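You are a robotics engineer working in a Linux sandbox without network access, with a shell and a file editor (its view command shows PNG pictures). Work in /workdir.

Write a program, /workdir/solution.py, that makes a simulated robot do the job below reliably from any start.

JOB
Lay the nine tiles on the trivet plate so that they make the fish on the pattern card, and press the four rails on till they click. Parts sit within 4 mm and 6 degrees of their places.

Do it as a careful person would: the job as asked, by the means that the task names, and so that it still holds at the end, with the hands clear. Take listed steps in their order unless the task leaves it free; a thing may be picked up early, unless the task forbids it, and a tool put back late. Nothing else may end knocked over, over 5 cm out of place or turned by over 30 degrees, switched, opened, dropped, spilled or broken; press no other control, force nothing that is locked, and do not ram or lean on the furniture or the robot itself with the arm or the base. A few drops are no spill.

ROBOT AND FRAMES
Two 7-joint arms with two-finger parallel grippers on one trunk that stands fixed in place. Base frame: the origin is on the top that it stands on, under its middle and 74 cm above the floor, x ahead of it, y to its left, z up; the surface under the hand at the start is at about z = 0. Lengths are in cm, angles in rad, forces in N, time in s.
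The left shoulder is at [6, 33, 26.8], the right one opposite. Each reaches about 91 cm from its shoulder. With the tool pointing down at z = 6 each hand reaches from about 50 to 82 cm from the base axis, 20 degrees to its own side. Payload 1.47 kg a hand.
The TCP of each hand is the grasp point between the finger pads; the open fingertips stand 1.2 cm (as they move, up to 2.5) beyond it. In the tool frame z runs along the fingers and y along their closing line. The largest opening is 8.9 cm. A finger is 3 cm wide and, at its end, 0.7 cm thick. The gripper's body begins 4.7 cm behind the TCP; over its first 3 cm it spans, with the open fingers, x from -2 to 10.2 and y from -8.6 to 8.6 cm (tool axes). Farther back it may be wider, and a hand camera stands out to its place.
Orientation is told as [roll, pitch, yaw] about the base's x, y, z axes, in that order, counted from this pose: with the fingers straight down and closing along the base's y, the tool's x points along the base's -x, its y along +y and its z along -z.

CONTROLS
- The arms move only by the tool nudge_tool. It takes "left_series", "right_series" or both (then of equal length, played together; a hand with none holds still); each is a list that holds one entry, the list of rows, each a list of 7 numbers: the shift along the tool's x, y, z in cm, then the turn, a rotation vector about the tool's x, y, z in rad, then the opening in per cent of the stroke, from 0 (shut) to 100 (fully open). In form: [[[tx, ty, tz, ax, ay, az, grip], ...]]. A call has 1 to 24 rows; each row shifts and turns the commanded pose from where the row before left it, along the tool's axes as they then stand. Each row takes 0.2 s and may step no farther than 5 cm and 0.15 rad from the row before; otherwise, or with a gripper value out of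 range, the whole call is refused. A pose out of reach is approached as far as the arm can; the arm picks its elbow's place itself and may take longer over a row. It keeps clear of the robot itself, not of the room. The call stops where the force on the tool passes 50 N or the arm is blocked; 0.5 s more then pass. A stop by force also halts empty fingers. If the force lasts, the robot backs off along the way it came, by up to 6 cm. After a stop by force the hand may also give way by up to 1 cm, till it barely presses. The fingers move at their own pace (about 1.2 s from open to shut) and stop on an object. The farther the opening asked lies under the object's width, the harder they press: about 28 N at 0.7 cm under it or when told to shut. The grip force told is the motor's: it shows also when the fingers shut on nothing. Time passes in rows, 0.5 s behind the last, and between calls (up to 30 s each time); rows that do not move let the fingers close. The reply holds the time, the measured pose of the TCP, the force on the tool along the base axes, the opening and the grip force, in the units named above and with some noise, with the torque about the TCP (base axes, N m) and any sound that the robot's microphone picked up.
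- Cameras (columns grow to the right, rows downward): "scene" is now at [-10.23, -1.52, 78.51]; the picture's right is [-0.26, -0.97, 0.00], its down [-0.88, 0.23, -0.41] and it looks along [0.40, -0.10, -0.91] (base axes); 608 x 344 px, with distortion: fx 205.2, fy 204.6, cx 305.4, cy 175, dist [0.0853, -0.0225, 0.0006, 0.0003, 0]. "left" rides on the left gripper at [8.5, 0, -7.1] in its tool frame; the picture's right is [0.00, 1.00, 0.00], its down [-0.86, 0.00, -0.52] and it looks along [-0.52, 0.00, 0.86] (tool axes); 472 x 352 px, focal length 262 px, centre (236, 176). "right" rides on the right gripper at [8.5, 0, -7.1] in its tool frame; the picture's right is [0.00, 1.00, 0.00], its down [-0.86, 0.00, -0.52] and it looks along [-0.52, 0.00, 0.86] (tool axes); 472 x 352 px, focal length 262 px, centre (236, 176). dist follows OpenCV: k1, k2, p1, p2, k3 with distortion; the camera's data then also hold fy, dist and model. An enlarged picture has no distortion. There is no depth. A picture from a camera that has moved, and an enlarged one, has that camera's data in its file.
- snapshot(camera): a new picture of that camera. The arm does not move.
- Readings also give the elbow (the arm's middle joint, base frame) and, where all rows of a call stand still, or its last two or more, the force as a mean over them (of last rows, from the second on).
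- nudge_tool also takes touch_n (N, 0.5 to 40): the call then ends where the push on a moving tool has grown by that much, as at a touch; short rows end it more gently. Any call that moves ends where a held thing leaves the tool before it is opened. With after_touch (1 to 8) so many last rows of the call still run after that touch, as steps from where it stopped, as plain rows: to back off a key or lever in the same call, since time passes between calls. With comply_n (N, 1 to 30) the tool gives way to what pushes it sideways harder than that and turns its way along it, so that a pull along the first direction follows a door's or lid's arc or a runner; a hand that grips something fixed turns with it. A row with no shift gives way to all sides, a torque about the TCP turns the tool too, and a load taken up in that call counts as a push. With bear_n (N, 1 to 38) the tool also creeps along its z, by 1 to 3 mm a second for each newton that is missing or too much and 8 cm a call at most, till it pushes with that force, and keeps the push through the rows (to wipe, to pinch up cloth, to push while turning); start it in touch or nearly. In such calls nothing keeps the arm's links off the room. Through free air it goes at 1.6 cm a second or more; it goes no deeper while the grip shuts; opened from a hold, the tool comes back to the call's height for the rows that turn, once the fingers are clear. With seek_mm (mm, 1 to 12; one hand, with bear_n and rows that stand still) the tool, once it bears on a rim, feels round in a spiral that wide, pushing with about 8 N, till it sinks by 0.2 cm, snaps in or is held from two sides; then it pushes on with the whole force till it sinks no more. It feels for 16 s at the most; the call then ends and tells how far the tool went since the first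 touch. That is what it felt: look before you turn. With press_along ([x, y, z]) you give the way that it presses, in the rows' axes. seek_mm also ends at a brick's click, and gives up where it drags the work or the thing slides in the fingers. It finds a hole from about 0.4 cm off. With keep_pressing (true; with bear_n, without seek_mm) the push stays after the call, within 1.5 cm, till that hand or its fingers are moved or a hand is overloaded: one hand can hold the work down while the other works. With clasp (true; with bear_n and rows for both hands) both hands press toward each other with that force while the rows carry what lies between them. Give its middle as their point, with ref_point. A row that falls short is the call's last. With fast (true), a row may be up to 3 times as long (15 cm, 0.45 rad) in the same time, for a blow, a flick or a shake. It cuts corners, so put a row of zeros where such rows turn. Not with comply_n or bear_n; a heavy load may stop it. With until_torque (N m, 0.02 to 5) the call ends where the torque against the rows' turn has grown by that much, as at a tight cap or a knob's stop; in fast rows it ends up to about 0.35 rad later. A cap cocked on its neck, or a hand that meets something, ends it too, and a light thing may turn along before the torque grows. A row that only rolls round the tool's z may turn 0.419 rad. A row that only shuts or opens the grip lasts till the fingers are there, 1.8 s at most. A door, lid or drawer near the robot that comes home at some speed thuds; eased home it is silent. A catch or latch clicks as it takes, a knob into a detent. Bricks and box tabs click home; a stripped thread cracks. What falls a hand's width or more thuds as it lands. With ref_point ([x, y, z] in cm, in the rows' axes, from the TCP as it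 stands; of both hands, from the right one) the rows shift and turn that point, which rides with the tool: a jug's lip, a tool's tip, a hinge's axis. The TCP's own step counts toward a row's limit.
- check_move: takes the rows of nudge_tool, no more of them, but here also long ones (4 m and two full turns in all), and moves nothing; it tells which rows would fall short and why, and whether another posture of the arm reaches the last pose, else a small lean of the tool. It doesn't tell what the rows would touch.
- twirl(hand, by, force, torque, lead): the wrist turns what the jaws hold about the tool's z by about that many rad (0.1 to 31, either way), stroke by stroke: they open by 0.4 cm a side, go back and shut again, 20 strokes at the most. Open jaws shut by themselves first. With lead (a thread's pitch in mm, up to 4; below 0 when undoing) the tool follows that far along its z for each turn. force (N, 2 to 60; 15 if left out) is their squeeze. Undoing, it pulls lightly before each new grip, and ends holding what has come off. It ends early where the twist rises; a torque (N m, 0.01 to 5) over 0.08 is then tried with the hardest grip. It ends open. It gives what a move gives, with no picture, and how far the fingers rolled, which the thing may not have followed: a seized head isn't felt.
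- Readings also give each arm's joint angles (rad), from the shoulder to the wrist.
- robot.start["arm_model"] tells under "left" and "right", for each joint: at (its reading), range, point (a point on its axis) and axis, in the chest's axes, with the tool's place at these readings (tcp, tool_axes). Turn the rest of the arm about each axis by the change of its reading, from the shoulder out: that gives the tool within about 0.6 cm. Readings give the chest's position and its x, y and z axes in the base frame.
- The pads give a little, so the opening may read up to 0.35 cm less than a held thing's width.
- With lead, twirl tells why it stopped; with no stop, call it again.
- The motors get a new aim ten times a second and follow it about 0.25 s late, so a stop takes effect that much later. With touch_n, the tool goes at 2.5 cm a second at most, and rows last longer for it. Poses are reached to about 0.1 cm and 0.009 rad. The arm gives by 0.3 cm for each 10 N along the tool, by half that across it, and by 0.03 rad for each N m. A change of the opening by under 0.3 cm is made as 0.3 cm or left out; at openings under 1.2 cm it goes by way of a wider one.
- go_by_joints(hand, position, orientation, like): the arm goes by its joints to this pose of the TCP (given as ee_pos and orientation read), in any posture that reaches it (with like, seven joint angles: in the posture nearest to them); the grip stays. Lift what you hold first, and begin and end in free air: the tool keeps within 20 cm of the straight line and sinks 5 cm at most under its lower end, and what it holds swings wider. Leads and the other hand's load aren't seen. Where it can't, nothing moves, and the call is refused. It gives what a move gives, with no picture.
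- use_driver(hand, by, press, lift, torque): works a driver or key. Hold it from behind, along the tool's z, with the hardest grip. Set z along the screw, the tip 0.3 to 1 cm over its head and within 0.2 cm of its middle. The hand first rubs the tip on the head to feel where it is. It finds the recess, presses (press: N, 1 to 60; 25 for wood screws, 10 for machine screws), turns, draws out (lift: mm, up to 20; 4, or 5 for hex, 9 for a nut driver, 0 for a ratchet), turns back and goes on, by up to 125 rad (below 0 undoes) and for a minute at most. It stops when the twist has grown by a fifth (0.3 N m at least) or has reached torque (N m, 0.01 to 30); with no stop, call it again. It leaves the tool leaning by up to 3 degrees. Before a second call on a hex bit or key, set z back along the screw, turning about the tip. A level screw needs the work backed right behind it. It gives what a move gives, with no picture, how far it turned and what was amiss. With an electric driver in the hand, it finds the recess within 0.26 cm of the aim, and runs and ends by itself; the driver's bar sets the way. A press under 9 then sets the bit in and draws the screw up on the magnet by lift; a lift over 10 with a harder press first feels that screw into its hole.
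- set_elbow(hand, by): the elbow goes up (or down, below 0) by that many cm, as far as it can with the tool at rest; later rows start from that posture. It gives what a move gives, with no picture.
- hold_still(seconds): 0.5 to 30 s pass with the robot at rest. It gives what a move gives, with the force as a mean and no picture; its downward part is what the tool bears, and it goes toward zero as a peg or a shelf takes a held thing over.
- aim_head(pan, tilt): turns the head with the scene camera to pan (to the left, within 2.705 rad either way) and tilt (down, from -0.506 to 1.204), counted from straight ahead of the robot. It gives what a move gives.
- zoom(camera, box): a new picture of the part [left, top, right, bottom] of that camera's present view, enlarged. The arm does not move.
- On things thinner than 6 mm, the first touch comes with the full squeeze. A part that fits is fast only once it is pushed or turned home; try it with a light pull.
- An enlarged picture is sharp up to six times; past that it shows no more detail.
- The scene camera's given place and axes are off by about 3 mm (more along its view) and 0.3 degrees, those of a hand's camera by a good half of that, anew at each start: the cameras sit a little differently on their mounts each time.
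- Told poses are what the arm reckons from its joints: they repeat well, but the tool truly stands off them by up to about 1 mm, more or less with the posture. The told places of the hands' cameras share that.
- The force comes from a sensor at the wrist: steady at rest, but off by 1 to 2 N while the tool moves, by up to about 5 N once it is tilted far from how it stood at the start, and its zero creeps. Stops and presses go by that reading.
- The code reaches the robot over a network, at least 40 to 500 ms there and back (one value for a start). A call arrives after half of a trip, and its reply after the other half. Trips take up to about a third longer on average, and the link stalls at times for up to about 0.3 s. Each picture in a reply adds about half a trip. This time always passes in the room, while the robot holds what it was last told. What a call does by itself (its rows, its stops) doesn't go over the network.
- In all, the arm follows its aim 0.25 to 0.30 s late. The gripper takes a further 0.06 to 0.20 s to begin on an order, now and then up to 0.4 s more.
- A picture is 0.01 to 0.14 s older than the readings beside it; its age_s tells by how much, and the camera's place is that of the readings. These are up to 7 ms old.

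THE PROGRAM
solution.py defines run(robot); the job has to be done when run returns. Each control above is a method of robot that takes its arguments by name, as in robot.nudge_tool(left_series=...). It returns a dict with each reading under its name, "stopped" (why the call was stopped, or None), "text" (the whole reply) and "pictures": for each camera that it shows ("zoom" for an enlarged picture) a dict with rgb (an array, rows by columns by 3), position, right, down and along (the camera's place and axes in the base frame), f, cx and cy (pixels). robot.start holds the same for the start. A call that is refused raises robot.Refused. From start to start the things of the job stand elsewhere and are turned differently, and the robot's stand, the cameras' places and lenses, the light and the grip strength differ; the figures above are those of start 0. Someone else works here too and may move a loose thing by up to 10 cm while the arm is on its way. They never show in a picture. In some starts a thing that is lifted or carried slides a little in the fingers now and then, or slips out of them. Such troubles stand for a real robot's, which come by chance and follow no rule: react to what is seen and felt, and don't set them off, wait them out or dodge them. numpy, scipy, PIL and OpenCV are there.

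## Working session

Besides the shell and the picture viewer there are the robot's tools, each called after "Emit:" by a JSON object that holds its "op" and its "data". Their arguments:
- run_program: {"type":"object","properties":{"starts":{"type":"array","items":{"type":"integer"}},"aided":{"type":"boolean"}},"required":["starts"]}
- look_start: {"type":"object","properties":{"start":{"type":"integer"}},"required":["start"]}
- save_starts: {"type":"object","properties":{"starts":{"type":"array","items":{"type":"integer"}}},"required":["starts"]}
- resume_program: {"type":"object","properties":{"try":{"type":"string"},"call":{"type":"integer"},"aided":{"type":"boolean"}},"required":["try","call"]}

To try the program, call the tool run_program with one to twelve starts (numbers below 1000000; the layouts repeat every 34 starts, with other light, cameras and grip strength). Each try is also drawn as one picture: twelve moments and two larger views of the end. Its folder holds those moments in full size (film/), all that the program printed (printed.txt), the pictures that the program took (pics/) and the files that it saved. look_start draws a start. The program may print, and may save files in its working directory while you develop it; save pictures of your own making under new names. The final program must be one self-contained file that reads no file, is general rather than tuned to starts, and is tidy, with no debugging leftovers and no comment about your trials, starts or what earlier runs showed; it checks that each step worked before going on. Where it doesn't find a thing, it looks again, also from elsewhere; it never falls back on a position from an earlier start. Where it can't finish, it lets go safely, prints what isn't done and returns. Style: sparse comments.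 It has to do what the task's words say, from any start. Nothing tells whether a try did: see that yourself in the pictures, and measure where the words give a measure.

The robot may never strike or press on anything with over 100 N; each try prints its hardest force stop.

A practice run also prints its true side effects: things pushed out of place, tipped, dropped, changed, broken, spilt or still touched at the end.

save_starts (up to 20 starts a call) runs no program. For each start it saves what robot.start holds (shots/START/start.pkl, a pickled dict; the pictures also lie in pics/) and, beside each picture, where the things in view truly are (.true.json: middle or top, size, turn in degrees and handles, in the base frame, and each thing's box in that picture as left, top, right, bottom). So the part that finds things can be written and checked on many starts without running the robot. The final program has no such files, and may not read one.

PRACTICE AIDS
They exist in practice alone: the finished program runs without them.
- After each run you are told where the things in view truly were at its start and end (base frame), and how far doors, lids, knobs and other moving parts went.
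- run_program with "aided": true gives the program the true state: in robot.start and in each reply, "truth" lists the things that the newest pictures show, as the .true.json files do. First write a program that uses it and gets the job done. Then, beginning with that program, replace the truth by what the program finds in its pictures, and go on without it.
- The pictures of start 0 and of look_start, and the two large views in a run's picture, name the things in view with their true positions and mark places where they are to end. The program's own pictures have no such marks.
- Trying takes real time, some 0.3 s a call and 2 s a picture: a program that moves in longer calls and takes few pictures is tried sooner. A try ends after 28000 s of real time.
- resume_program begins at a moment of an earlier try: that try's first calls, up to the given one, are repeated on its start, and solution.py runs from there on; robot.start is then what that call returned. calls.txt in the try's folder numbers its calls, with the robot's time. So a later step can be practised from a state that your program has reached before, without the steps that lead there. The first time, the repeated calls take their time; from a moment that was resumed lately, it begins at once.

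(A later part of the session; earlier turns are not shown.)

```bash
cd /workdir && cat src/60_job.py
```

```text
class Job:
    def __init__(self, robot):
        self.rig = Rig(robot)
        self.bench = Bench(self.rig)
        self.held = None
        self.trail = []
        self.tries = Counter()

    def takes(self, part, grips, stand_in=None):
        return self.bench.planner.takes(stand_in or part, grips, lambda points: self.bench.distance(points, part))

    def laying_grips(self, part, goal):
        """Upright grips, as deep as the fingers' room at the goal allows."""
        grips = []
        for turn in part.turns:
            deep = part.grip(DEEP, turn)
            tips = fingertips(*tool_for(deep, goal, LAID_TOP), part.width + 0.6, tip_length(part.width))
            roomy = part.rail is None and self.bench.distance(tips, part).min() > 0.2
            grips.append(deep if roomy else part.grip(SHALLOW, turn))
        return grips

    def resting_places(self, part):
        """Free poses on the open table, the likeliest first."""
        bench = self.bench
        yaws = part.pose[2] + np.arange(1 if part.rail is None else 4) * np.pi / 4
        poses = np.array(list(itertools.product(range(18, 62, 3), range(-48, 49, 3), yaws)))
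        poses = poses[bench.off_table(poses) < 0]
        rims = np.array([placed(pose, part.rim()) for pose in poses])
        free = bench.distance(rims.reshape(-1, 3) + 0.5 * UP, part).reshape(len(poses), -1).min(1) - 3 * part.on_edge
        room = np.minimum(bench.room.fixed_distance(rims).min(1), 18)
        cost = 0.05 * np.linalg.norm(poses[:, :2] - part.centre[:2], axis=1) - room - np.minimum(free, 4)
        chosen = []
        for i in np.argsort(cost):
            if free[i] > 2.0 and all(np.linalg.norm(poses[i, :2] - c[:2]) > 8 for c in chosen):
                chosen.append(poses[i])
        return chosen[:12]

    def staging_plan(self, part, goals, least):
        """A plan that brings the part to a place from where it is easier to lay, or None."""
        planner = self.bench.planner
        takes = self.takes(part, part.any_grips())
        takes = sorted(takes, key=lambda take: take.cost + 3 * max(2.5 - take.margin, 0))[:60]
        best = None
        for pose in self.resting_places(part) if takes else []:
            stand_in = Part(np.r_[pose[:2], THICKNESS], turn3(pose[2]), part.tile, part.rail)
            onward = planner.plans(stand_in, self.takes(part, self.laying_grips(stand_in, goals[0]), stand_in), goals, LAID_TOP)
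            if not onward or onward[0].margin < least:
                continue
            there = planner.routes(part, takes, [pose + [0, 0, turn] for turn in part.turns], part.thickness)
            if there and there[0].margin > least:
                best, least = there[0], min(there[0].margin, onward[0].margin) + 0.3
                if least > min(2.0, max(take.margin for take in takes)):
                    break
        return best

    def choose_plan(self, part, goals):
        """A plan that leads to one of the goals, or to a better place where that is tight; or None."""
        flat = part.lies_on(0) and not part.on_edge and not self.bench.over_plate(part)
        takes = self.takes(part, self.laying_grips(part, goals[0])) if flat else []
        plan = next(iter(self.bench.planner.routes(part, takes, goals, LAID_TOP) if takes else []), None)
        staging = None
        if plan is None or plan.margin < 1.5:
            staging = self.staging_plan(part, goals, -0.3 if plan is None else plan.margin + 0.4)
        elif plan.cost > 6:
            staging = self.staging_plan(part, goals, 1.5)
            staging = staging if staging and staging.cost < plan.cost - 2 else None
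        print("DEV plan", part.name, part.centre.round(1), plan and (plan.hand, round(float(plan.cost), 1), round(float(plan.margin), 1), plan.bend), "t", self.rig.state["t"])  # DEV
        print("DEV STAGING", staging.goal.round(1), staging.hand, round(staging.cost, 1), round(staging.margin, 1), np.arccos(-staging.grip.axes[2, 2]).round(2), staging.grip.offset.round(1)) if staging else 0  # DEV
        return staging or plan

    def fetch(self, part):
        """Carries a part over its seat and gives that seat; or only to a better place, and gives None."""
        bench = self.bench
        seats = bench.seats(part)
        goals = [compose(bench.plate, seat) for seat in seats]
        plan = self.choose_plan(part, goals)
        misses = sum(np.linalg.norm(at[:2] - part.centre[:2]) < 1.5 for _, at, _ in bench.planner.missed)
        if (plan is None or plan.margin < 0.7 or misses > 2) and self.drag(part):
            return None
        if plan is None:
            bench.forget(part, part.centre)
            raise Setback(f"no way was found to bring {part.name} to its place")
        if not self.take(part, plan):
            return None
        self.carry(plan)
        seat = next((seat for seat, goal in zip(seats, goals) if goal is plan.goal), None)
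        if seat is None:
            self.put_down(plan.goal)
        return seat

    def holds(self):
        part, hand, _ = self.held
        return abs(self.rig.opening(hand) - part.width + 0.1) < 0.45

    def check_hold(self):
        if not self.holds():
            raise Setback(f"{self.held[0].name} is not in the fingers")

    def approach(self, part, plan, opening):
        """Hovers over a part and measures it anew; False if it lies too far from where the plan has it."""
        rig, bench, hand = self.rig, self.bench, plan.hand
        if hand not in bench.calibrated:
            bench.calibrate(hand)
        bench.use(hand)
        bench.planner.missed.append((hand, *part.tool(plan.grip)))
        rig.set_opening(hand, opening)
        rig.travel(hand, plan.hover)
        centre, axes, width = part.centre, part.axes, part.width
        if not bench.refind(rig.look(hand), part):
            raise Setback(f"{part.name} is not where it was seen")
        shift, turn = part.centre - centre, Rotation.from_matrix(part.axes @ axes.T).magnitude()
        print("DEV refind", shift.round(2), round(turn, 2), np.degrees(part.axes[2, :2]).round(1))  # DEV
        near = np.linalg.norm(shift) < np.clip(plan.margin, 0.4, 1.8) and abs(shift[2]) < 0.3 and turn < 0.1
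        if near or np.linalg.norm(shift[:2]) > 0.4:
            bench.planner.missed.pop()
        return not bench.adopt(part) and near and width == part.width

    def way_out(self, part):
        """The short straight shift that gives a part the most room, or None."""
        bench = self.bench
        ways = np.array([length * unit(a) for length in (0, 2, 3.5, 5.5) for a in np.arange(16) * np.pi / 8])
        rim = part.centre + part.rim() @ part.axes.T - 0.5 * UP
        rims = rim + at_height(np.linspace(0, ways, 5), 0)[:, :, None]
        free = bench.distance(rims.reshape(-1, 3), part).reshape(rims.shape[:3]).min(-1)
        room = bench.room.fixed_distance(rims).min(-1)
        gain = np.minimum(room[-1], 8) + 3 * np.minimum(free[-1], 2) - 0.1 * np.linalg.norm(ways, axis=1)
        blocked = np.minimum(free, room).min(0) < min(free[0, 0], room[0, 0], 0.6) - 0.15
        gain[blocked | (bench.off_table(part.centre[:2] + ways) > max(bench.off_table(part.centre), 0) + 1.5)] = -np.inf
        return ways[gain.argmax()] if gain.max() > gain[0] + 0.7 else None

    def drag(self, part):
        """Draws a part that is hard to get round into the open, with the fingertips on its top. False if that is no use."""
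        rig, bench = self.rig, self.bench
        way = None if part.on_edge else self.way_out(part)
        plan = way is not None and bench.planner.drag(part, way)
        if not plan:
            return False
        print("DEV DRAG", part.name, way.round(1), plan.hand, round(plan.margin, 1), plan.grip.axes[:, 2].round(2))  # DEV
        openings = [o for o in (5, 3.5, 2) if bench.planner.margins(plan.hand, plan.hover, o)[0] > min(plan.margin, 1)]
        if self.approach(part, plan, max(openings, default=0)):
            hand, (p, R) = plan.hand, part.tool(plan.grip)
            bench.planner.missed.append((hand, p, R))
            rig.set_opening(hand, 0)
            rig.glide(hand, [(p + 1.2 * UP, R)])
            if rig.feel(hand, -1.8 * UP):
                rig.bear(hand, 7, rig.rows(hand, [(rig.pose(hand)[0] + np.r_[way, 0], R)], 0.3))
                part.centre = part.centre + np.r_[way, 0]
                bench.charted &= not bench.over_plate(part)
            rig.shift(hand, 3 * UP, 1.0)
        return True

    def take(self, part, plan):
        """Grips a part; False if it lies too far from where the plan has it."""
        rig, bench, hand, width = self.rig, self.bench, plan.hand, part.width
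        if not self.approach(part, plan, width + 1.1):
            return False
        p, R = part.tool(plan.grip)
        bench.planner.missed.append((hand, p, R))
        if bench.distance(fingertips(p, R, width + 1.1, tip_length(width)), part).min() < 0.15:
            rig.set_opening(hand, width + 0.6)
        rig.glide(hand, [(p - 3 * R[:, 2], R), (p - 1.4 * R[:, 2], R)])
        rig.feel(hand, p - rig.pose(hand)[0])
        at, axes = rig.pose(hand)
        if at[2] > p[2] + 0.35:
            print("DEV short", rig.reply["stopped"], (at - p).round(2), rig.state[hand + "_contact_force"])  # DEV
            raise Setback(f"the fingers did not get down round {part.name}")
        self.held = part, hand, Grip(part.axes.T @ (at - part.centre), part.axes.T @ axes)
        self.trail = [(at, axes)]
        rig.set_opening(hand, width - 0.8)
        print("DEV gripped", rig.opening(hand), rig.state[hand + "_gripper_force"], (at - p).round(2), "depth", round(tip_length(width) - self.held[2].offset[2], 2))  # DEV
        self.check_hold()
        bench.planner.missed.pop()
        return True

    def carry(self, plan):
        part, hand, _ = self.held
        p, R = self.trail[0]
        way = carry_way(part.pose, plan.goal, plan.spin, plan.bend)
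        tops = np.maximum(CARRY_GAP + part.thickness, part.centre[2] + 2.2 - 0.2 * np.arange(len(way)))
        tops[-1] = CARRY_GAP + part.thickness
        self.trail += [(p + 1.5 * UP, R), *zip(*tool_for(plan.grip, way, tops))]
        stopped = self.rig.glide(hand, self.trail[1:])
        print("DEV carry stopped", stopped, self.rig.pose(hand)[0].round(1)) if stopped else 0  # DEV
        self.check_hold()
        if stopped or np.linalg.norm(self.rig.pose(hand)[0] - self.trail[-1][0]) > 1.0:
            raise Setback(f"{part.name} could not be carried: {stopped}")

    def let_go(self):
        part, hand, _ = self.held
        self.rig.set_opening(hand, max(part.width, self.rig.opening(hand)) + 0.6)
        self.held = None
        p, R = self.rig.pose(hand)
        self.rig.glide(hand, [(p - 1.5 * R[:, 2], R), (p - 1.5 * R[:, 2] + 3.5 * UP, R)])

    def tipping_pose(self, pose):
        """The tool's pose that leans a rail on edge past its tipping point, and where the rail then comes to lie."""
        part, hand, grip = self.held
        options = []
        for side in (-1, 1):
            edge = np.array([0, side * THICKNESS / 2, -RAIL_WIDTH])
            axes = turn3(pose[2]) @ Rotation.from_rotvec([-side * 0.68, 0, 0]).as_matrix()
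            p, R = placed(pose, edge * [1, 1, 0] + UP) + axes @ (grip.offset - edge), axes @ grip.axes
            q, reached = self.rig.room.arms[hand].inverse(self.rig.room.joints[hand][None], p, R, 20)
            margin = self.bench.planner.margins(hand, q, part.width)[0] if reached[0] else -1
            options.append((margin, (p, R), compose(pose, (0, side * (THICKNESS + RAIL_WIDTH) / 2, 0))))
        margin, tool, landing = max(options, key=lambda option: option[0])
        if margin < 0.3:
            raise Setback("there is no room to lay a rail flat")
        return tool, landing

    def put_down(self, pose):
        part, hand, grip = self.held
        tool = tool_for(grip, pose, THICKNESS + 1.5)
        if part.on_edge:
            tool, pose = self.tipping_pose(pose)
        self.rig.glide(hand, [tool])
        self.rig.feel(hand, -1.9 * UP)
        self.check_hold()
        self.let_go()
        part.on_edge = False
        part.lay(pose, THICKNESS)

    def recover(self):
        """Empties the hand after a setback: what it still holds goes back the way it came."""
        if self.held is None:
            return
        rig, (part, hand, grip) = self.rig, self.held
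        if self.holds() and len(self.trail) > 1:
            p, R = rig.pose(hand)
            k = np.argmin([np.linalg.norm(at - p) + 5 * np.linalg.norm(axes - R) for at, axes in self.trail[1:]]) + 1
            rig.glide(hand, [(np.r_[p[:2], self.trail[k][0][2]], R), *self.trail[k:0:-1]])
        kept = self.holds()
        if kept or rig.opening(hand) > part.width - 0.5:
            rig.feel(hand, (tip_length(part.width) + 0.1 - rig.pose(hand)[0][2]) * UP)
        else:
            rig.shift(hand, 1.5 * UP)
        p, R = rig.pose(hand)
        self.let_go()
        if not kept or np.linalg.norm(p - self.trail[0][0]) > 1:
            self.bench.forget(part, p - R @ grip.axes.T @ grip.offset)
            self.bench.charted = not self.bench.laid()

    def sight_held(self):
        """Measures the plate and the part in the fingers in one picture. Gives the grip as it truly is."""
        bench, (part, hand, grip) = self.bench, self.held
        view = self.rig.look(hand)
        p, R = view.tool
        axes = R @ grip.axes.T
        centre = p - axes @ grip.offset
        whole = view.open.copy()
        view.hide(box_corners(centre, axes, np.r_[-part.half - 0.3, -THICKNESS], np.r_[part.half + 0.3, 0.1]))
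        bench.sight_plate(view, False)
        view.open = whole
        fit = bench.fit(view, part, centre, axes, ANYHOW, 0.75)
        if fit is None and part.rail is None:
            fit = bench.finder.search(view, part.tile, centre[:2], 3)
        if fit is None or fit[1][2, 2] < np.cos(0.2):
            raise Setback(f"{part.name} does not sit well in the fingers")
        free = fit  # DEV
        if fit[1][2, 2] > np.cos(0.06):
            level = turn3(flat_pose(*fit[:2])[2])
            if part.rail is not None and abs(fit[0][2] - centre[2]) < 0.45:
                fit = bench.fit(view, part, view.on_level(view.project(fit[0]), centre[2]), level, LEVEL) or fit
            else:
                fit = bench.fit(view, part, fit[0], level, RAISED, 0.75) or fit
        centre, axes = fit[:2]
        seen = Grip(axes.T @ (p - centre), axes.T @ R)
        print("DEV held", bench.match, (seen.offset - grip.offset).round(2), np.degrees(Rotation.from_matrix(seen.axes @ grip.axes.T).as_rotvec()).round(1), np.degrees(free[1][2, :2]).round(1))  # DEV
        self.held = part, hand, seen
        return seen

    def lower(self, pose):
        """Lowers the held part over a pose on the plate till it touches. Gives how far it then stands above its seat."""
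        rig, (_, hand, grip) = self.rig, self.held
        above = tool_for(grip, compose(self.bench.plate, pose), LAID_TOP + THICKNESS + 0.35)
        rig.glide(hand, [(np.r_[above[0][:2], max(rig.pose(hand)[0][2] - 0.3, above[0][2])], above[1]), above], 1.0)
        rig.settle(hand, *above)
        self.check_hold()
        rig.feel(hand, -(THICKNESS + 0.8) * UP)
        return self.held_height()

    def held_height(self):
        self.check_hold()
        _, hand, grip = self.held
        p, R = self.rig.pose(hand)
        return (p - R @ grip.axes.T @ grip.offset)[2] - LAID_TOP

    def lay_tile(self, part):
        """Lowers a tile a little outside its cell and slides it up to its neighbours."""
        rig, bench = self.rig, self.bench
        cell = self.fetch(part)
        if cell is None:
            return
        grip, hand = self.sight_held(), self.held[1]
        bench.charted = False
        outside = cell + np.r_[0.42 * CELLS[part.tile], 0]
        height = self.lower(outside)
        print("DEV lowered", round(height, 2))  # DEV
        if height > THICKNESS - 0.2:
            raise Setback(f"{part.name} came down on something")
        way = [tool_for(grip, compose(bench.plate, pose), LAID_TOP + height + 0.13) for pose in (outside, cell)]
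        rig.glide(hand, way, 0.15)
        rig.settle(hand, *way[1])
        self.let_go()
        part.lay(compose(bench.plate, cell), LAID_TOP)
        part.seat = cell

    def touch(self, part):
        """Sets the shut fingertips on a laid part. Gives the hand."""
        spot = part.centre
        hand = self.bench.reach([(spot + 6 * UP, tool_axes(part.pose[2] + turn)) for turn in part.turns], 0.7, 0.0, drop=3.8)
        if hand is None:
            raise Setback(f"{part.name} is out of reach")
        self.rig.glide(hand, [(spot + (tip_length(0) + 1.5) * UP, self.rig.pose(hand)[1])])
        self.rig.feel(hand, -2.0 * UP)
        return hand

    def push_tile(self, part, outward, deeper):
        """Pushes a laid tile back into its cell from one side, with the narrow sides of the fingers."""
        rig, bench = self.rig, self.bench
        across = outward[::-1]
        middle = (part.seat[:2] @ outward + TILE_SIDE / 2 + FINGER_HALF) * outward
        middle += relative(bench.plate, part.pose)[:2] @ across * across
        start = bench.excess(part, outward) + 0.35

        def pose(out, side):
            return compose(bench.plate, np.r_[middle + out * outward + side * across, np.arctan2(*outward[::-1])])

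        def room(side, opening):
            tips = [fingertips(np.r_[at[:2], PLATE_TOP + 0.5], tool_axes(at[2]), opening, 0) for at in (pose(start, side), pose(0.5, side))]
            return min(bench.distance(np.vstack(tips), part).min(), 0.4) + 0.03 * (opening - abs(side))

        side, opening = max(itertools.product(np.linspace(-0.6, 0.6, 13), (2.8, 2.0, 1.3)), key=lambda way: room(*way))
        level, over = PLATE_TOP + 0.5 + tip_length(opening), pose(start, side)
        hovers = [(np.r_[over[:2], level + 4.5], tool_axes(over[2] + turn)) for turn in (0, np.pi)]
        hand = room(side, opening) > 0.2 and bench.reach(hovers, 0.7, opening, drop=4.5)
        if not hand:
            raise Setback(f"there is no room to push {part.name}")
        bench.charted = False
        bench.sight_plate(rig.look(hand), False)
        R = rig.pose(hand)[1]
        begin, end = (np.r_[pose(out, side)[:2], level] for out in (start, -deeper))
        print("DEV PUSH", part.name, hand, outward, "excess", round(start - 0.35, 2), "aim", round(-deeper, 2), round(side, 1), opening, "room", round(room(side, opening), 2), "cam out", bool(R[:2, 0] @ unit(over[2]) > 0))  # DEV
        rig.glide(hand, [(begin + 1.2 * UP, R)])
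        rig.settle(hand, begin + 1.2 * UP, R)
        if not rig.feel(hand, -1.2 * UP):
            rig.glide(hand, [(end, R)], 0.1, touch_n=6)
            print("DEV pushed", (10 * (rig.pose(hand)[0] - end)[:2] @ turn2(over[2])).round(1), round(rig.pose(hand)[0][2] - level, 2), rig.reply["stopped"], rig.state[hand + "_contact_force"])  # DEV
        rig.glide(hand, [(np.r_[begin[:2], rig.pose(hand)[0][2]], R), (begin + 3 * UP, R)], 0.6)

    def set_rail(self, part):
        """Lowers a rail onto its pins, a hair outside so that it misses what lies there already."""
        rig, bench = self.rig, self.bench
        seat = self.fetch(part)
        if seat is None:
            return
        hand, outward = self.held[1], seat[:2] / PIN_LINE
        bias = np.clip(bench.beside(seat)[0][0], (0.06, 0.1)[part.rail], 0.1)
        bench.charted = False
        for out, along in ((0, 0), (0.07, 0), (-0.07, 0), (0.13, 0), (0.03, 0.1), (0.03, -0.1)):
            self.sight_held()
            rig.heard_click = False
            height = self.lower(seat + np.r_[(bias + out) * outward + along * unit(seat[2]), 0])
            print("DEV lowered", round(height, 2), round(bias, 2), out, along, rig.state[hand + "_contact_force"])  # DEV
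            if ON_PINS < height < THICKNESS - 0.07:
                was = rig.pose(hand)[0]  # DEV
                rig.nudge(hand, [[0, 0, 0, 0, 0, 0, rig.grip[hand]]] * 8, bear_n=8, comply_n=1.5)
                height = self.held_height()
                print("DEV eased", round(height, 2), "out/along", (10 * (rig.pose(hand)[0] - was)[:2] @ turn2(bench.plate[2]) @ np.array([outward, unit(seat[2])]).T).round(1), rig.state[hand + "_contact_force"], rig.reply["stopped"])  # DEV
            if height < ON_PINS:
                self.let_go()
                part.lay(compose(bench.plate, seat), LAID_TOP)
                part.seat = seat
                return
            rig.shift(hand, (CARRY_GAP - PLATE_TOP - height) * UP, 1.0)
        raise Setback(f"{part.name} does not go onto its pins")

    def tip_height(self, hand):
        """How far the shut fingertips stand above a seated top."""
        return self.rig.pose(hand)[0][2] - tip_length(0) - LAID_TOP

    def rock_rail(self, hand, outward):
        """Rocks a rail that is caught at one end with the fingertips on its top, till it drops on both pins."""
        rig, middle = self.rig, self.rig.pose(hand)[0]
        for out in (0.15, -0.15, 0.3, -0.3, 0.45, -0.45):
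            if self.tip_height(hand) < DROPPED:
                return
            p, R = rig.pose(hand)
            rig.bear(hand, 6, rig.rows(hand, [(np.r_[middle[:2] + out * outward, p[2]], R)], 0.05))
            rig.bear(hand, 6)
            print("DEV rocked", out, round((rig.pose(hand)[0] - middle)[:2] @ outward, 2), round(self.tip_height(hand), 2), rig.state[hand + "_contact_force"], rig.reply["stopped"])  # DEV

    def press_rail(self, part):
        """Presses a rail till it snaps home; failing that, compares its top with the tiles'."""
        rig, bench = self.rig, self.bench
        hand = self.touch(part)
        bench.charted = False
        start = self.tip_height(hand)  # DEV
        self.rock_rail(hand, turn2(bench.plate[2]) @ part.seat[:2] / PIN_LINE)
        if abs(self.tip_height(hand)) > DROPPED:
            part.seat = None
            bench.forget(part, part.centre)
            raise Setback(f"{part.name} does not sit on its pins")
        for force in (8, 16, 24, 30, 36):
            rig.nudge(hand, [[0] * 7] * 5, bear_n=force, comply_n=4)
            print("DEV press", force, round(start, 2), round(self.tip_height(hand), 2), rig.state[hand + "_contact_force"], rig.reply.get("heard"))  # DEV
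            if rig.heard_click and force >= 24:
                break
        part.clicked, rig.heard_click = rig.heard_click, False
        end = self.tip_height(hand)
        rig.shift(hand, 2.5 * UP, 1.0)
        if not part.clicked:
            beside = min((tile for tile in bench.laid() if tile.rail is None), key=lambda t: np.linalg.norm(t.centre - part.centre))
            other = self.touch(beside)
            print("DEV tile level", round(self.tip_height(other), 2), round(end, 2))  # DEV
            part.clicked = other == hand and end < self.tip_height(other) + 0.04
            rig.shift(other, 2.5 * UP, 1.0)

    def centre_tile(self, part):
        """Draws a framed tile to the middle of its place, with the fingertips on its top."""
        rig, way = self.rig, np.r_[-self.bench.stray(part), 0]
        self.bench.charted = False
        hand = self.touch(part)
        rig.bear(hand, 7)
        goal = rig.pose(hand)[0] + way
        for _ in range(4):
            p, R = rig.pose(hand)
            left = (goal - p) * [1, 1, 0]
            print("DEV CENTRE", part.tile, (10 * way[:2] @ turn2(self.bench.plate[2])).round(1), "left", (10 * left[:2] @ turn2(self.bench.plate[2])).round(1), rig.state[hand + "_contact_force"], rig.reply["stopped"])  # DEV
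            if left @ way < 0.15 * way @ way or rig.bear(hand, 7, rig.rows(hand, [(p + left, R)], 0.05)):
                break
        rig.shift(hand, 2.5 * UP, 1.0)

    def pushes(self, seat, limit):
        """Steps that push back the tiles which stand too far into the room of the next part."""
        for excess, tile, outward in self.bench.beside(seat):
            what = "push", tile.tile, *outward
            if excess > limit:
                yield what, 6, self.push_tile, (tile, outward, min(0.02 + 0.05 * self.tries[what], 0.15))

    def steps(self):
        """What is to be done, the most pressing first, as (what, how often it may be tried, step, arguments)."""
        bench = self.bench
        if bench.finder is None:
            yield "card", 3, bench.read_card, ()
            return
        if bench.missing():
            yield ("survey", len(bench.laid())), 12, bench.survey, ()
        if not bench.plate_known:
            return
        if not bench.charted:
            yield ("chart", len(bench.laid())), 40, bench.chart, ()
        for part in sorted(filter(bench.over_plate, bench.loose()), key=lambda part: -part.centre[2]):
            yield ("clear", part.name, len(bench.laid())), 10, self.fetch, (part,)
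        for index in TILE_ORDER:
            part = bench.tile(index)
            if part is not None and part.seat is None:
                yield from self.pushes(cell_of(part), 0.24)
                yield ("lay", index), 16, self.lay_tile, (part,)
        for number, (kind, seat) in enumerate(SEATS) if sum(part.rail is None for part in bench.laid()) == 9 else ():
            part = bench.rail_on(seat)
            spare = [rail for rail in bench.loose() if rail.rail == kind]
            if part is not None and not part.clicked:
                yield ("press", number), 4, self.press_rail, (part,)
            elif part is None and spare:
                goal = compose(bench.plate, seat)[:2]
                part = min(spare, key=lambda rail: np.linalg.norm(rail.centre[:2] - goal))
                yield from self.pushes(seat, 0.11 if self.tries["set", number] < 3 else 0.04)
                yield ("set", number), 16, self.set_rail, (part,)
        if sum(part.clicked for part in bench.laid()) == 4:
            strays = {part: np.linalg.norm(bench.stray(part)) for part in bench.laid() if part.rail is None}
            for part in sorted(strays, key=strays.get, reverse=True):
                if strays[part] > STRAY_LIMIT:
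                    yield ("centre", part.tile), 3, self.centre_tile, (part,)

    def work(self):
        while True:
            chosen = next((step for step in self.steps() if self.tries[step[0]] < step[1]), None)
            if chosen is None:
                return
            what, _, step, arguments = chosen
            self.tries[what] += 1
            if self.rig.state["t"] > 2200: return print("DEV OUT OF TIME")  # DEV
            try:
                step(*arguments)
            except (Setback, ValueError, cv2.error) as setback:
                print(f"Setback: {setback}.")
                print("DEV SETBACK", setback, self.rig.state["t"], "" if type(setback) is Setback else "CRASH" + __import__("traceback").format_exc())  # DEV
                self.recover()

    def undone(self):
        bench = self.bench
        left = []
        for index in range(9):
            part = bench.tile(index)
            if part is None or part.seat is None:
                left.append(f"tile {index + 1} is not laid")
            elif np.linalg.norm(bench.stray(part)) > 0.4 or abs(relative(bench.plate, part.pose)[2]) > 0.1:
                left.append(f"tile {index + 1} lies off its place")
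        rails = sum(part.clicked for part in bench.laid())
        return left + ([f"{4 - rails} of the rails are not pressed on"] if rails < 4 else [])

    def withdraw(self):
        if self.held:
            self.let_go()
        if self.bench.room.card is not None:
            self.bench.use(None)

    def run(self):
        for stage in (self.work, self.withdraw):
            try:
                stage()
            except Setback as setback:
                print(f"Stopped: {setback}.")
        left = self.undone()
        print(f"Not done: {'; '.join(left)}." if left else "The fish is laid and the four rails are pressed on.")


def run(robot):
    Job(robot).run()
```

```bash
cd /workdir && cat src/30_rig.py && cat dev/misplace.py && cat dev/measure.py && cat dev/sum.sh && ls runs | tail -12
```

```text
class Setback(Exception):
    """A step did not work out; the caller may try it another way."""


class Rig:
    """The robot's controls, with poses as arrays and moves checked against the room."""

    def __init__(self, robot):
        self.robot = robot
        self.room = Room(robot.start)
        self.state = dict(robot.start)
        self.reply = robot.start
        self.grip = {h: 100.0 for h in HANDS}
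        self.mount = {h: np.zeros(6) for h in HANDS}
        self.head = None
        self.heard_click = False
        self.random = np.random.default_rng(0)

    def call(self, name, **arguments):
        try:
            self.reply = getattr(self.robot, name)(**arguments)
        except self.robot.Refused as refusal:
            raise Setback(f"{name} refused: {refusal}") from None
        self.state.update(self.reply)
        self.heard_click |= any(sound in str(self.reply.get("heard")) for sound in ("snap", "click"))
        print("DEV heard", self.reply["heard"], name, self.state["t"]) if self.reply.get("heard") else 0  # DEV
        for h in HANDS:
            self.room.joints[h] = np.array(self.state[h + "_joint angles"])
        return self.reply

    def pose(self, hand):
        R = Rotation.from_euler("xyz", self.state[hand + "_orientation"]).as_matrix() @ DOWN
        return np.array(self.state[hand + "_ee_pos"]), R

    def opening(self, hand):
        return self.state[hand + "_opening"]

    def rows(self, hand, poses, step, turn=0.14):
        p, R = self.pose(hand)
        rows = []
        for goal, axes in poses:
            twist = Rotation.from_matrix(R.T @ axes).as_rotvec()
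            n = int(np.ceil(max(np.linalg.norm(goal - p) / step, np.linalg.norm(twist) / turn, 1e-6)))
            for _ in range(n):
                rows.append([*map(float, R.T @ (goal - p) / n), *map(float, twist / n), self.grip[hand]])
                R = R @ Rotation.from_rotvec(twist / n).as_matrix()
            p = goal
        return rows

    def nudge(self, hand, rows, **options):
        """Plays the rows; returns why they were stopped, if they were."""
        for i in range(0, len(rows), 24):
            if self.call("nudge_tool", **{hand + "_series": [rows[i:i + 24]]}, **options)["stopped"]:
                return self.reply["stopped"]
        return None

    def glide(self, hand, poses, step=4.0, **options):
        return self.nudge(hand, self.rows(hand, poses, step), **options)

    def shift(self, hand, by, step=4.0, **options):
        p, R = self.pose(hand)
        return self.glide(hand, [(p + by, R)], step, **options)

    def set_opening(self, hand, opening):
        grip = float(np.clip(100 * opening / STROKE, 0, 100))
        if grip != self.grip[hand] or abs(self.opening(hand) - opening) > 0.3:
            self.grip[hand] = grip
            self.nudge(hand, [[0, 0, 0, 0, 0, 0, grip]])

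    def travel(self, hand, goal):
        """Goes by the joints to a posture, on a way that is clear."""
        arm = self.room.arms[hand]
        for _ in range(3):
            start, rest = self.room.joints[hand], self.room.rest[hand]
            way = self.find_way(hand, start, goal)
            if way is None:
                out, back = self.find_way(hand, start, rest), self.find_way(hand, rest, goal)
                if out is None or back is None:
                    raise Setback(f"no clear way for the {hand} arm")
                way = out + back[1:]
            for q in [q for a, b in zip(way, way[1:]) for q in self.split_leg(arm, a, b)]:
                self.go(hand, q)
                joints = arm.forward([q, self.room.joints[hand]])[2]
                print("DEV ASTRAY", hand, q.round(2), self.room.joints[hand].round(2)) if np.abs(joints[0] - joints[1]).max() > 3 else 0  # DEV
                if np.abs(joints[0] - joints[1]).max() > 4 and q is not goal:
                    break
            else:
                return
        raise Setback(f"the {hand} arm does not keep to its way")

    def go(self, hand, q, halvings=2):
        """One leg by the joints; where that is refused, by halves, and at last in a straight line."""
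        arm, start = self.room.arms[hand], self.room.joints[hand]
        p, R = (v[0] for v in arm.forward(q)[:2])
        angles = Rotation.from_matrix(R @ DOWN).as_euler("xyz")
        try:
            self.call("go_by_joints", hand=hand, position=p.tolist(), orientation=angles.tolist(), like=q.tolist())
        except Setback:
            print("DEV REFUSED", hand, self.room.joints[hand].round(2), q.round(2), p.round(0), halvings)  # DEV
            end, reached = arm.inverse(start[None], p, R, 15)
            if halvings:
                for part_way in ((start + q) / 2, q):
                    self.go(hand, part_way, halvings - 1)
            elif reached[0] and np.min(self.room.clearance(hand, np.linspace(start, end[0], 8), self.opening(hand), self.room.joints)) > 1:
                self.glide(hand, [(p, R)], 2.0)
            else:
                raise
        if self.reply["stopped"] or np.linalg.norm(self.pose(hand)[0] - p) > 1.5:
            raise Setback(f"the {hand} arm was held up: {self.reply['stopped']}")

    def split_leg(self, arm, a, b):
        t = np.linspace(0, 1, 9)[:, None]
        p = arm.forward(a + t * (b - a))[0]
        if segment_distance(p, p[0], p[-1]).max() < 12 and p[:, 2].min() > min(p[0, 2], p[-1, 2]) - 3:
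            return [b]
        return self.split_leg(arm, a, (a + b) / 2) + self.split_leg(arm, (a + b) / 2, b)

    def waypoints(self, arm, ends, count, scatter):
        """Postures to go by: the ends raised, and scattered ones with the tool hanging down."""
        p, R = arm.forward(ends)[:2]
        raised, lifted = arm.inverse(np.tile(ends, (2, 1)), np.r_[p + 10 * UP, p + 24 * UP], np.r_[R, R], 15)
        q = ends[0] + self.random.uniform(-0.1, 1.1, (count, 7)) * (ends[1] - ends[0]) + self.random.normal(0, scatter, (count, 7))
        q = np.clip(q - self.random.uniform(0, 0.6, (count, 1)) * np.eye(7)[1], arm.low + 0.1, arm.high - 0.1)
        p, R = arm.forward(q)[:2]
        yaws = np.arctan2(-R[:, 1, 0] - R[:, 0, 1], R[:, 1, 1] - R[:, 0, 0])
        q, reached = arm.inverse(q, np.c_[p[:, :2], np.clip(p[:, 2], 18, 55)], tool_axes(yaws), 12)
        return np.r_[raised[lifted], q[reached]]

    def find_way(self, hand, start, goal):
        """Postures with clear straight legs between them, or None."""
        arm, opening = self.room.arms[hand], self.opening(hand)

        def leeway(q):
            """Room, room to the robot itself, height, the wrist's distance from the first axis, and the tool's hang."""
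            at, axes, points, _ = arm.forward(q)
            wrist = np.linalg.norm(points[:, 5, :2] - arm.base, axis=1)
            return np.stack([*self.room.clearance(hand, q, opening, self.room.joints), at[:, 2], wrist, -axes[:, 2, 2]], 1)

        def clear(a, b):
            return (leeway(np.linspace(a, b, 4 + int(np.abs(b - a).max() / 0.05))) > needs).all()

        ends = np.array([start, goal])
        needs = np.minimum((3, 2, 9, 9, 0.5), leeway(ends).min(0) - (0.3, 0.3, 0.7, 0.5, 0.1))
        if clear(start, goal):
            return [start, goal]
        for count, scatter in ((30, 0.3), (150, 0.35), (600, 0.5), (1500, 0.8)):
            nodes = self.waypoints(arm, ends, count, scatter)
            nodes = np.r_[ends, nodes[(leeway(nodes) > needs + (0.5, 0.5, 0, 2, 0)).all(1)]]
            apart = np.linalg.norm((nodes[:, None] - nodes) * (1, 1, 1, 1, 0.7, 0.7, 0.3), axis=-1)
            queue, done = [(0, 0, [0])], set()
            while queue:
                _, length, way = heapq.heappop(queue)
                i = way[-1]
                if i in done or len(way) > 1 and not clear(nodes[way[-2]], nodes[i]):
                    continue
                if i == 1:
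                    return [*nodes[way[:-1]], goal]
                done.add(i)
                for j in {1, *np.argsort(apart[i])[:16].tolist()} - done:
                    heapq.heappush(queue, (length + apart[i, j] + 1.3 * apart[j, 1], length + apart[i, j] + 0.4, way + [j]))

    def best_posture(self, hand, poses, margin, opening, drop):
        """The easiest posture for any of the poses that is clear there and so much lower, as (cost, posture)."""
        arm = self.room.arms[hand]
        q = np.vstack([arm.postures(p, R) for p, R in poses])
        if not len(q):
            return np.inf, None
        at, axes = arm.forward(q)[:2]
        low, reached = arm.inverse(q, at - drop * UP, axes, 8)
        room = np.min([self.room.clearance(hand, state, opening, self.room.rest) for state in (q, low)], axis=(0, 1))
        cost = np.maximum(arm.strain(q), arm.strain(low)) + 0.1 * np.abs(q - self.room.joints[hand]).sum(1)
        cost[(room < margin) | ~reached | (drop > 0) & (np.minimum(low - arm.low, arm.high - low).min(1) < 0.1)] = np.inf
        return cost.min(), q[cost.argmin()]

    def settle(self, hand, p, R):
        """Goes to a pose, anew where the joints came to rest too far off."""
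        for _ in range(3):
            at, axes = self.pose(hand)
            if np.linalg.norm((at - p)[:2]) + 4 * abs(Rotation.from_matrix(axes @ R.T).as_rotvec()[2]) < 0.085:
                return
            self.glide(hand, [(p, R)], 2.0)

    def bear(self, hand, force, rows=()):
        """Pushes down with a force, at rest and then through the rows."""
        rest = [[0, 0, 0, 0, 0, 0, self.grip[hand]]] * 3
        return self.nudge(hand, rest + list(rows), bear_n=force, press_along=(-self.pose(hand)[1][2]).tolist())

    def feel(self, hand, by):
        """Moves slowly; tells whether it met something."""
        return self.shift(hand, by, 0.13, touch_n=4) is not None

    def look(self, hand):
        picture = self.call("snapshot", camera=hand)["pictures"][hand]
        return View(picture, self.pose(hand), self.opening(hand), self.mount[hand])

    def aim(self, pan, tilt):
        self.call("aim_head", pan=float(np.clip(pan, -2.7, 2.7)), tilt=float(np.clip(tilt, 0, 1.2)))
        self.head = self.call("snapshot", camera="scene")["pictures"]["scene"]

    def zoom(self, points):
        """An enlarged picture from the head that holds the points."""
        head = self.head
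        local = (points - head["position"]) @ np.array([head["right"], head["down"], head["along"]]).T
        lens = np.array([[head["f"], 0, head["cx"]], [0, head.get("fy", head["f"]), head["cy"]], [0, 0, 1]])
        rays = at_height(np.clip(local[:, :2] / np.maximum(local[:, 2:], 1), -1.6, 1.6), 1)
        pixels = cv2.projectPoints(rays, np.zeros(3), np.zeros(3), lens, np.array(head.get("dist", [0] * 5), float))[0][:, 0]
        size = np.array(np.shape(head["rgb"])[1::-1])
        low = np.clip(pixels.min(0), 0, size - 30)
        box = np.r_[low, np.clip(pixels.max(0), low + 30, size)]
        return View(self.call("zoom", camera="scene", box=box.astype(int).tolist())["pictures"]["zoom"])


_lower = Job.lower
_state = {}


def _bad_lower(self, pose):
    bench, part = self.bench, self.held[0]
    if not _state:
        rng = np.random.default_rng(int(abs(self.rig.robot.start["left_ee_pos"][0] * 1000 + self.rig.robot.start["right_ee_pos"][1] * 777)))
        _state["at"] = {int(rng.integers(9, 11)): 1, int(rng.choice([11, 12, 12])): 1}
        _state["rng"] = rng
    if part.rail is not None and _state["at"].pop(len(bench.laid()), 0):
        out = _state["rng"].choice([0.35, 0.5, 0.5, 0.8, -0.4])
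        print("DEV MISPLACE found", len(bench.laid()), out, self.rig.state["t"])
        _lower(self, pose + np.r_[pose[:2] / np.linalg.norm(pose[:2]) * out, 0])
        return 0.7
    return _lower(self, pose)


Job.lower = _bad_lower
import sys,numpy as np
C=np.array([(x,y) for y in (1,0,-1) for x in (-1,0,1)],float)
def R(a): return np.array([[np.cos(a),-np.sin(a)],[np.sin(a),np.cos(a)]])
for l in open(sys.argv[1]):
    s,*v=l.split(); v=np.array(v,float).reshape(-1,3)
    a=np.radians(v[0,2]); c=v[0,:2]-R(a)@[0,1.8]
    loc=(v[1:,:2]-c)@R(a)
    t=np.linalg.norm(loc[:9]-5.1*C,axis=1).max()*10; t5=np.linalg.norm(loc[:9]-5.0*C,axis=1).max()*10
    turn=np.abs((v[1:10,2]-v[0,2]+180)%360-180).max()
    r=[np.linalg.norm(np.abs(p)-([0,8.75] if k%2==0 else [8.75,0]))*10 for k,p in enumerate(loc[9:])]
    print(s,'tiles max %.1f mm (pitch 5.0: %.1f), %d deg; rails max %.1f mm'%(t,t5,turn,max(r)))
#!/bin/bash
# condensed log: only unusual events
for d in "$@"; do echo "== $d"; grep -E "REST|ASTRAY|SETBACK|DRAG|STAGING|PUSH|REFUSED|CRASH|Error|carry stopped|found|TIME|Stopped|lacks" $d/dev.log | sed 's/DEV //; s/  */ /g' | cut -c1-${W:-130} | uniq -c | sed 's/^ *1 //' ; done
037_start118
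037_start46
037_start77
037_start84
038_start112
039_start84
040_start111
040_start113
040_start116
040_start119
040_start121
040_start99
```

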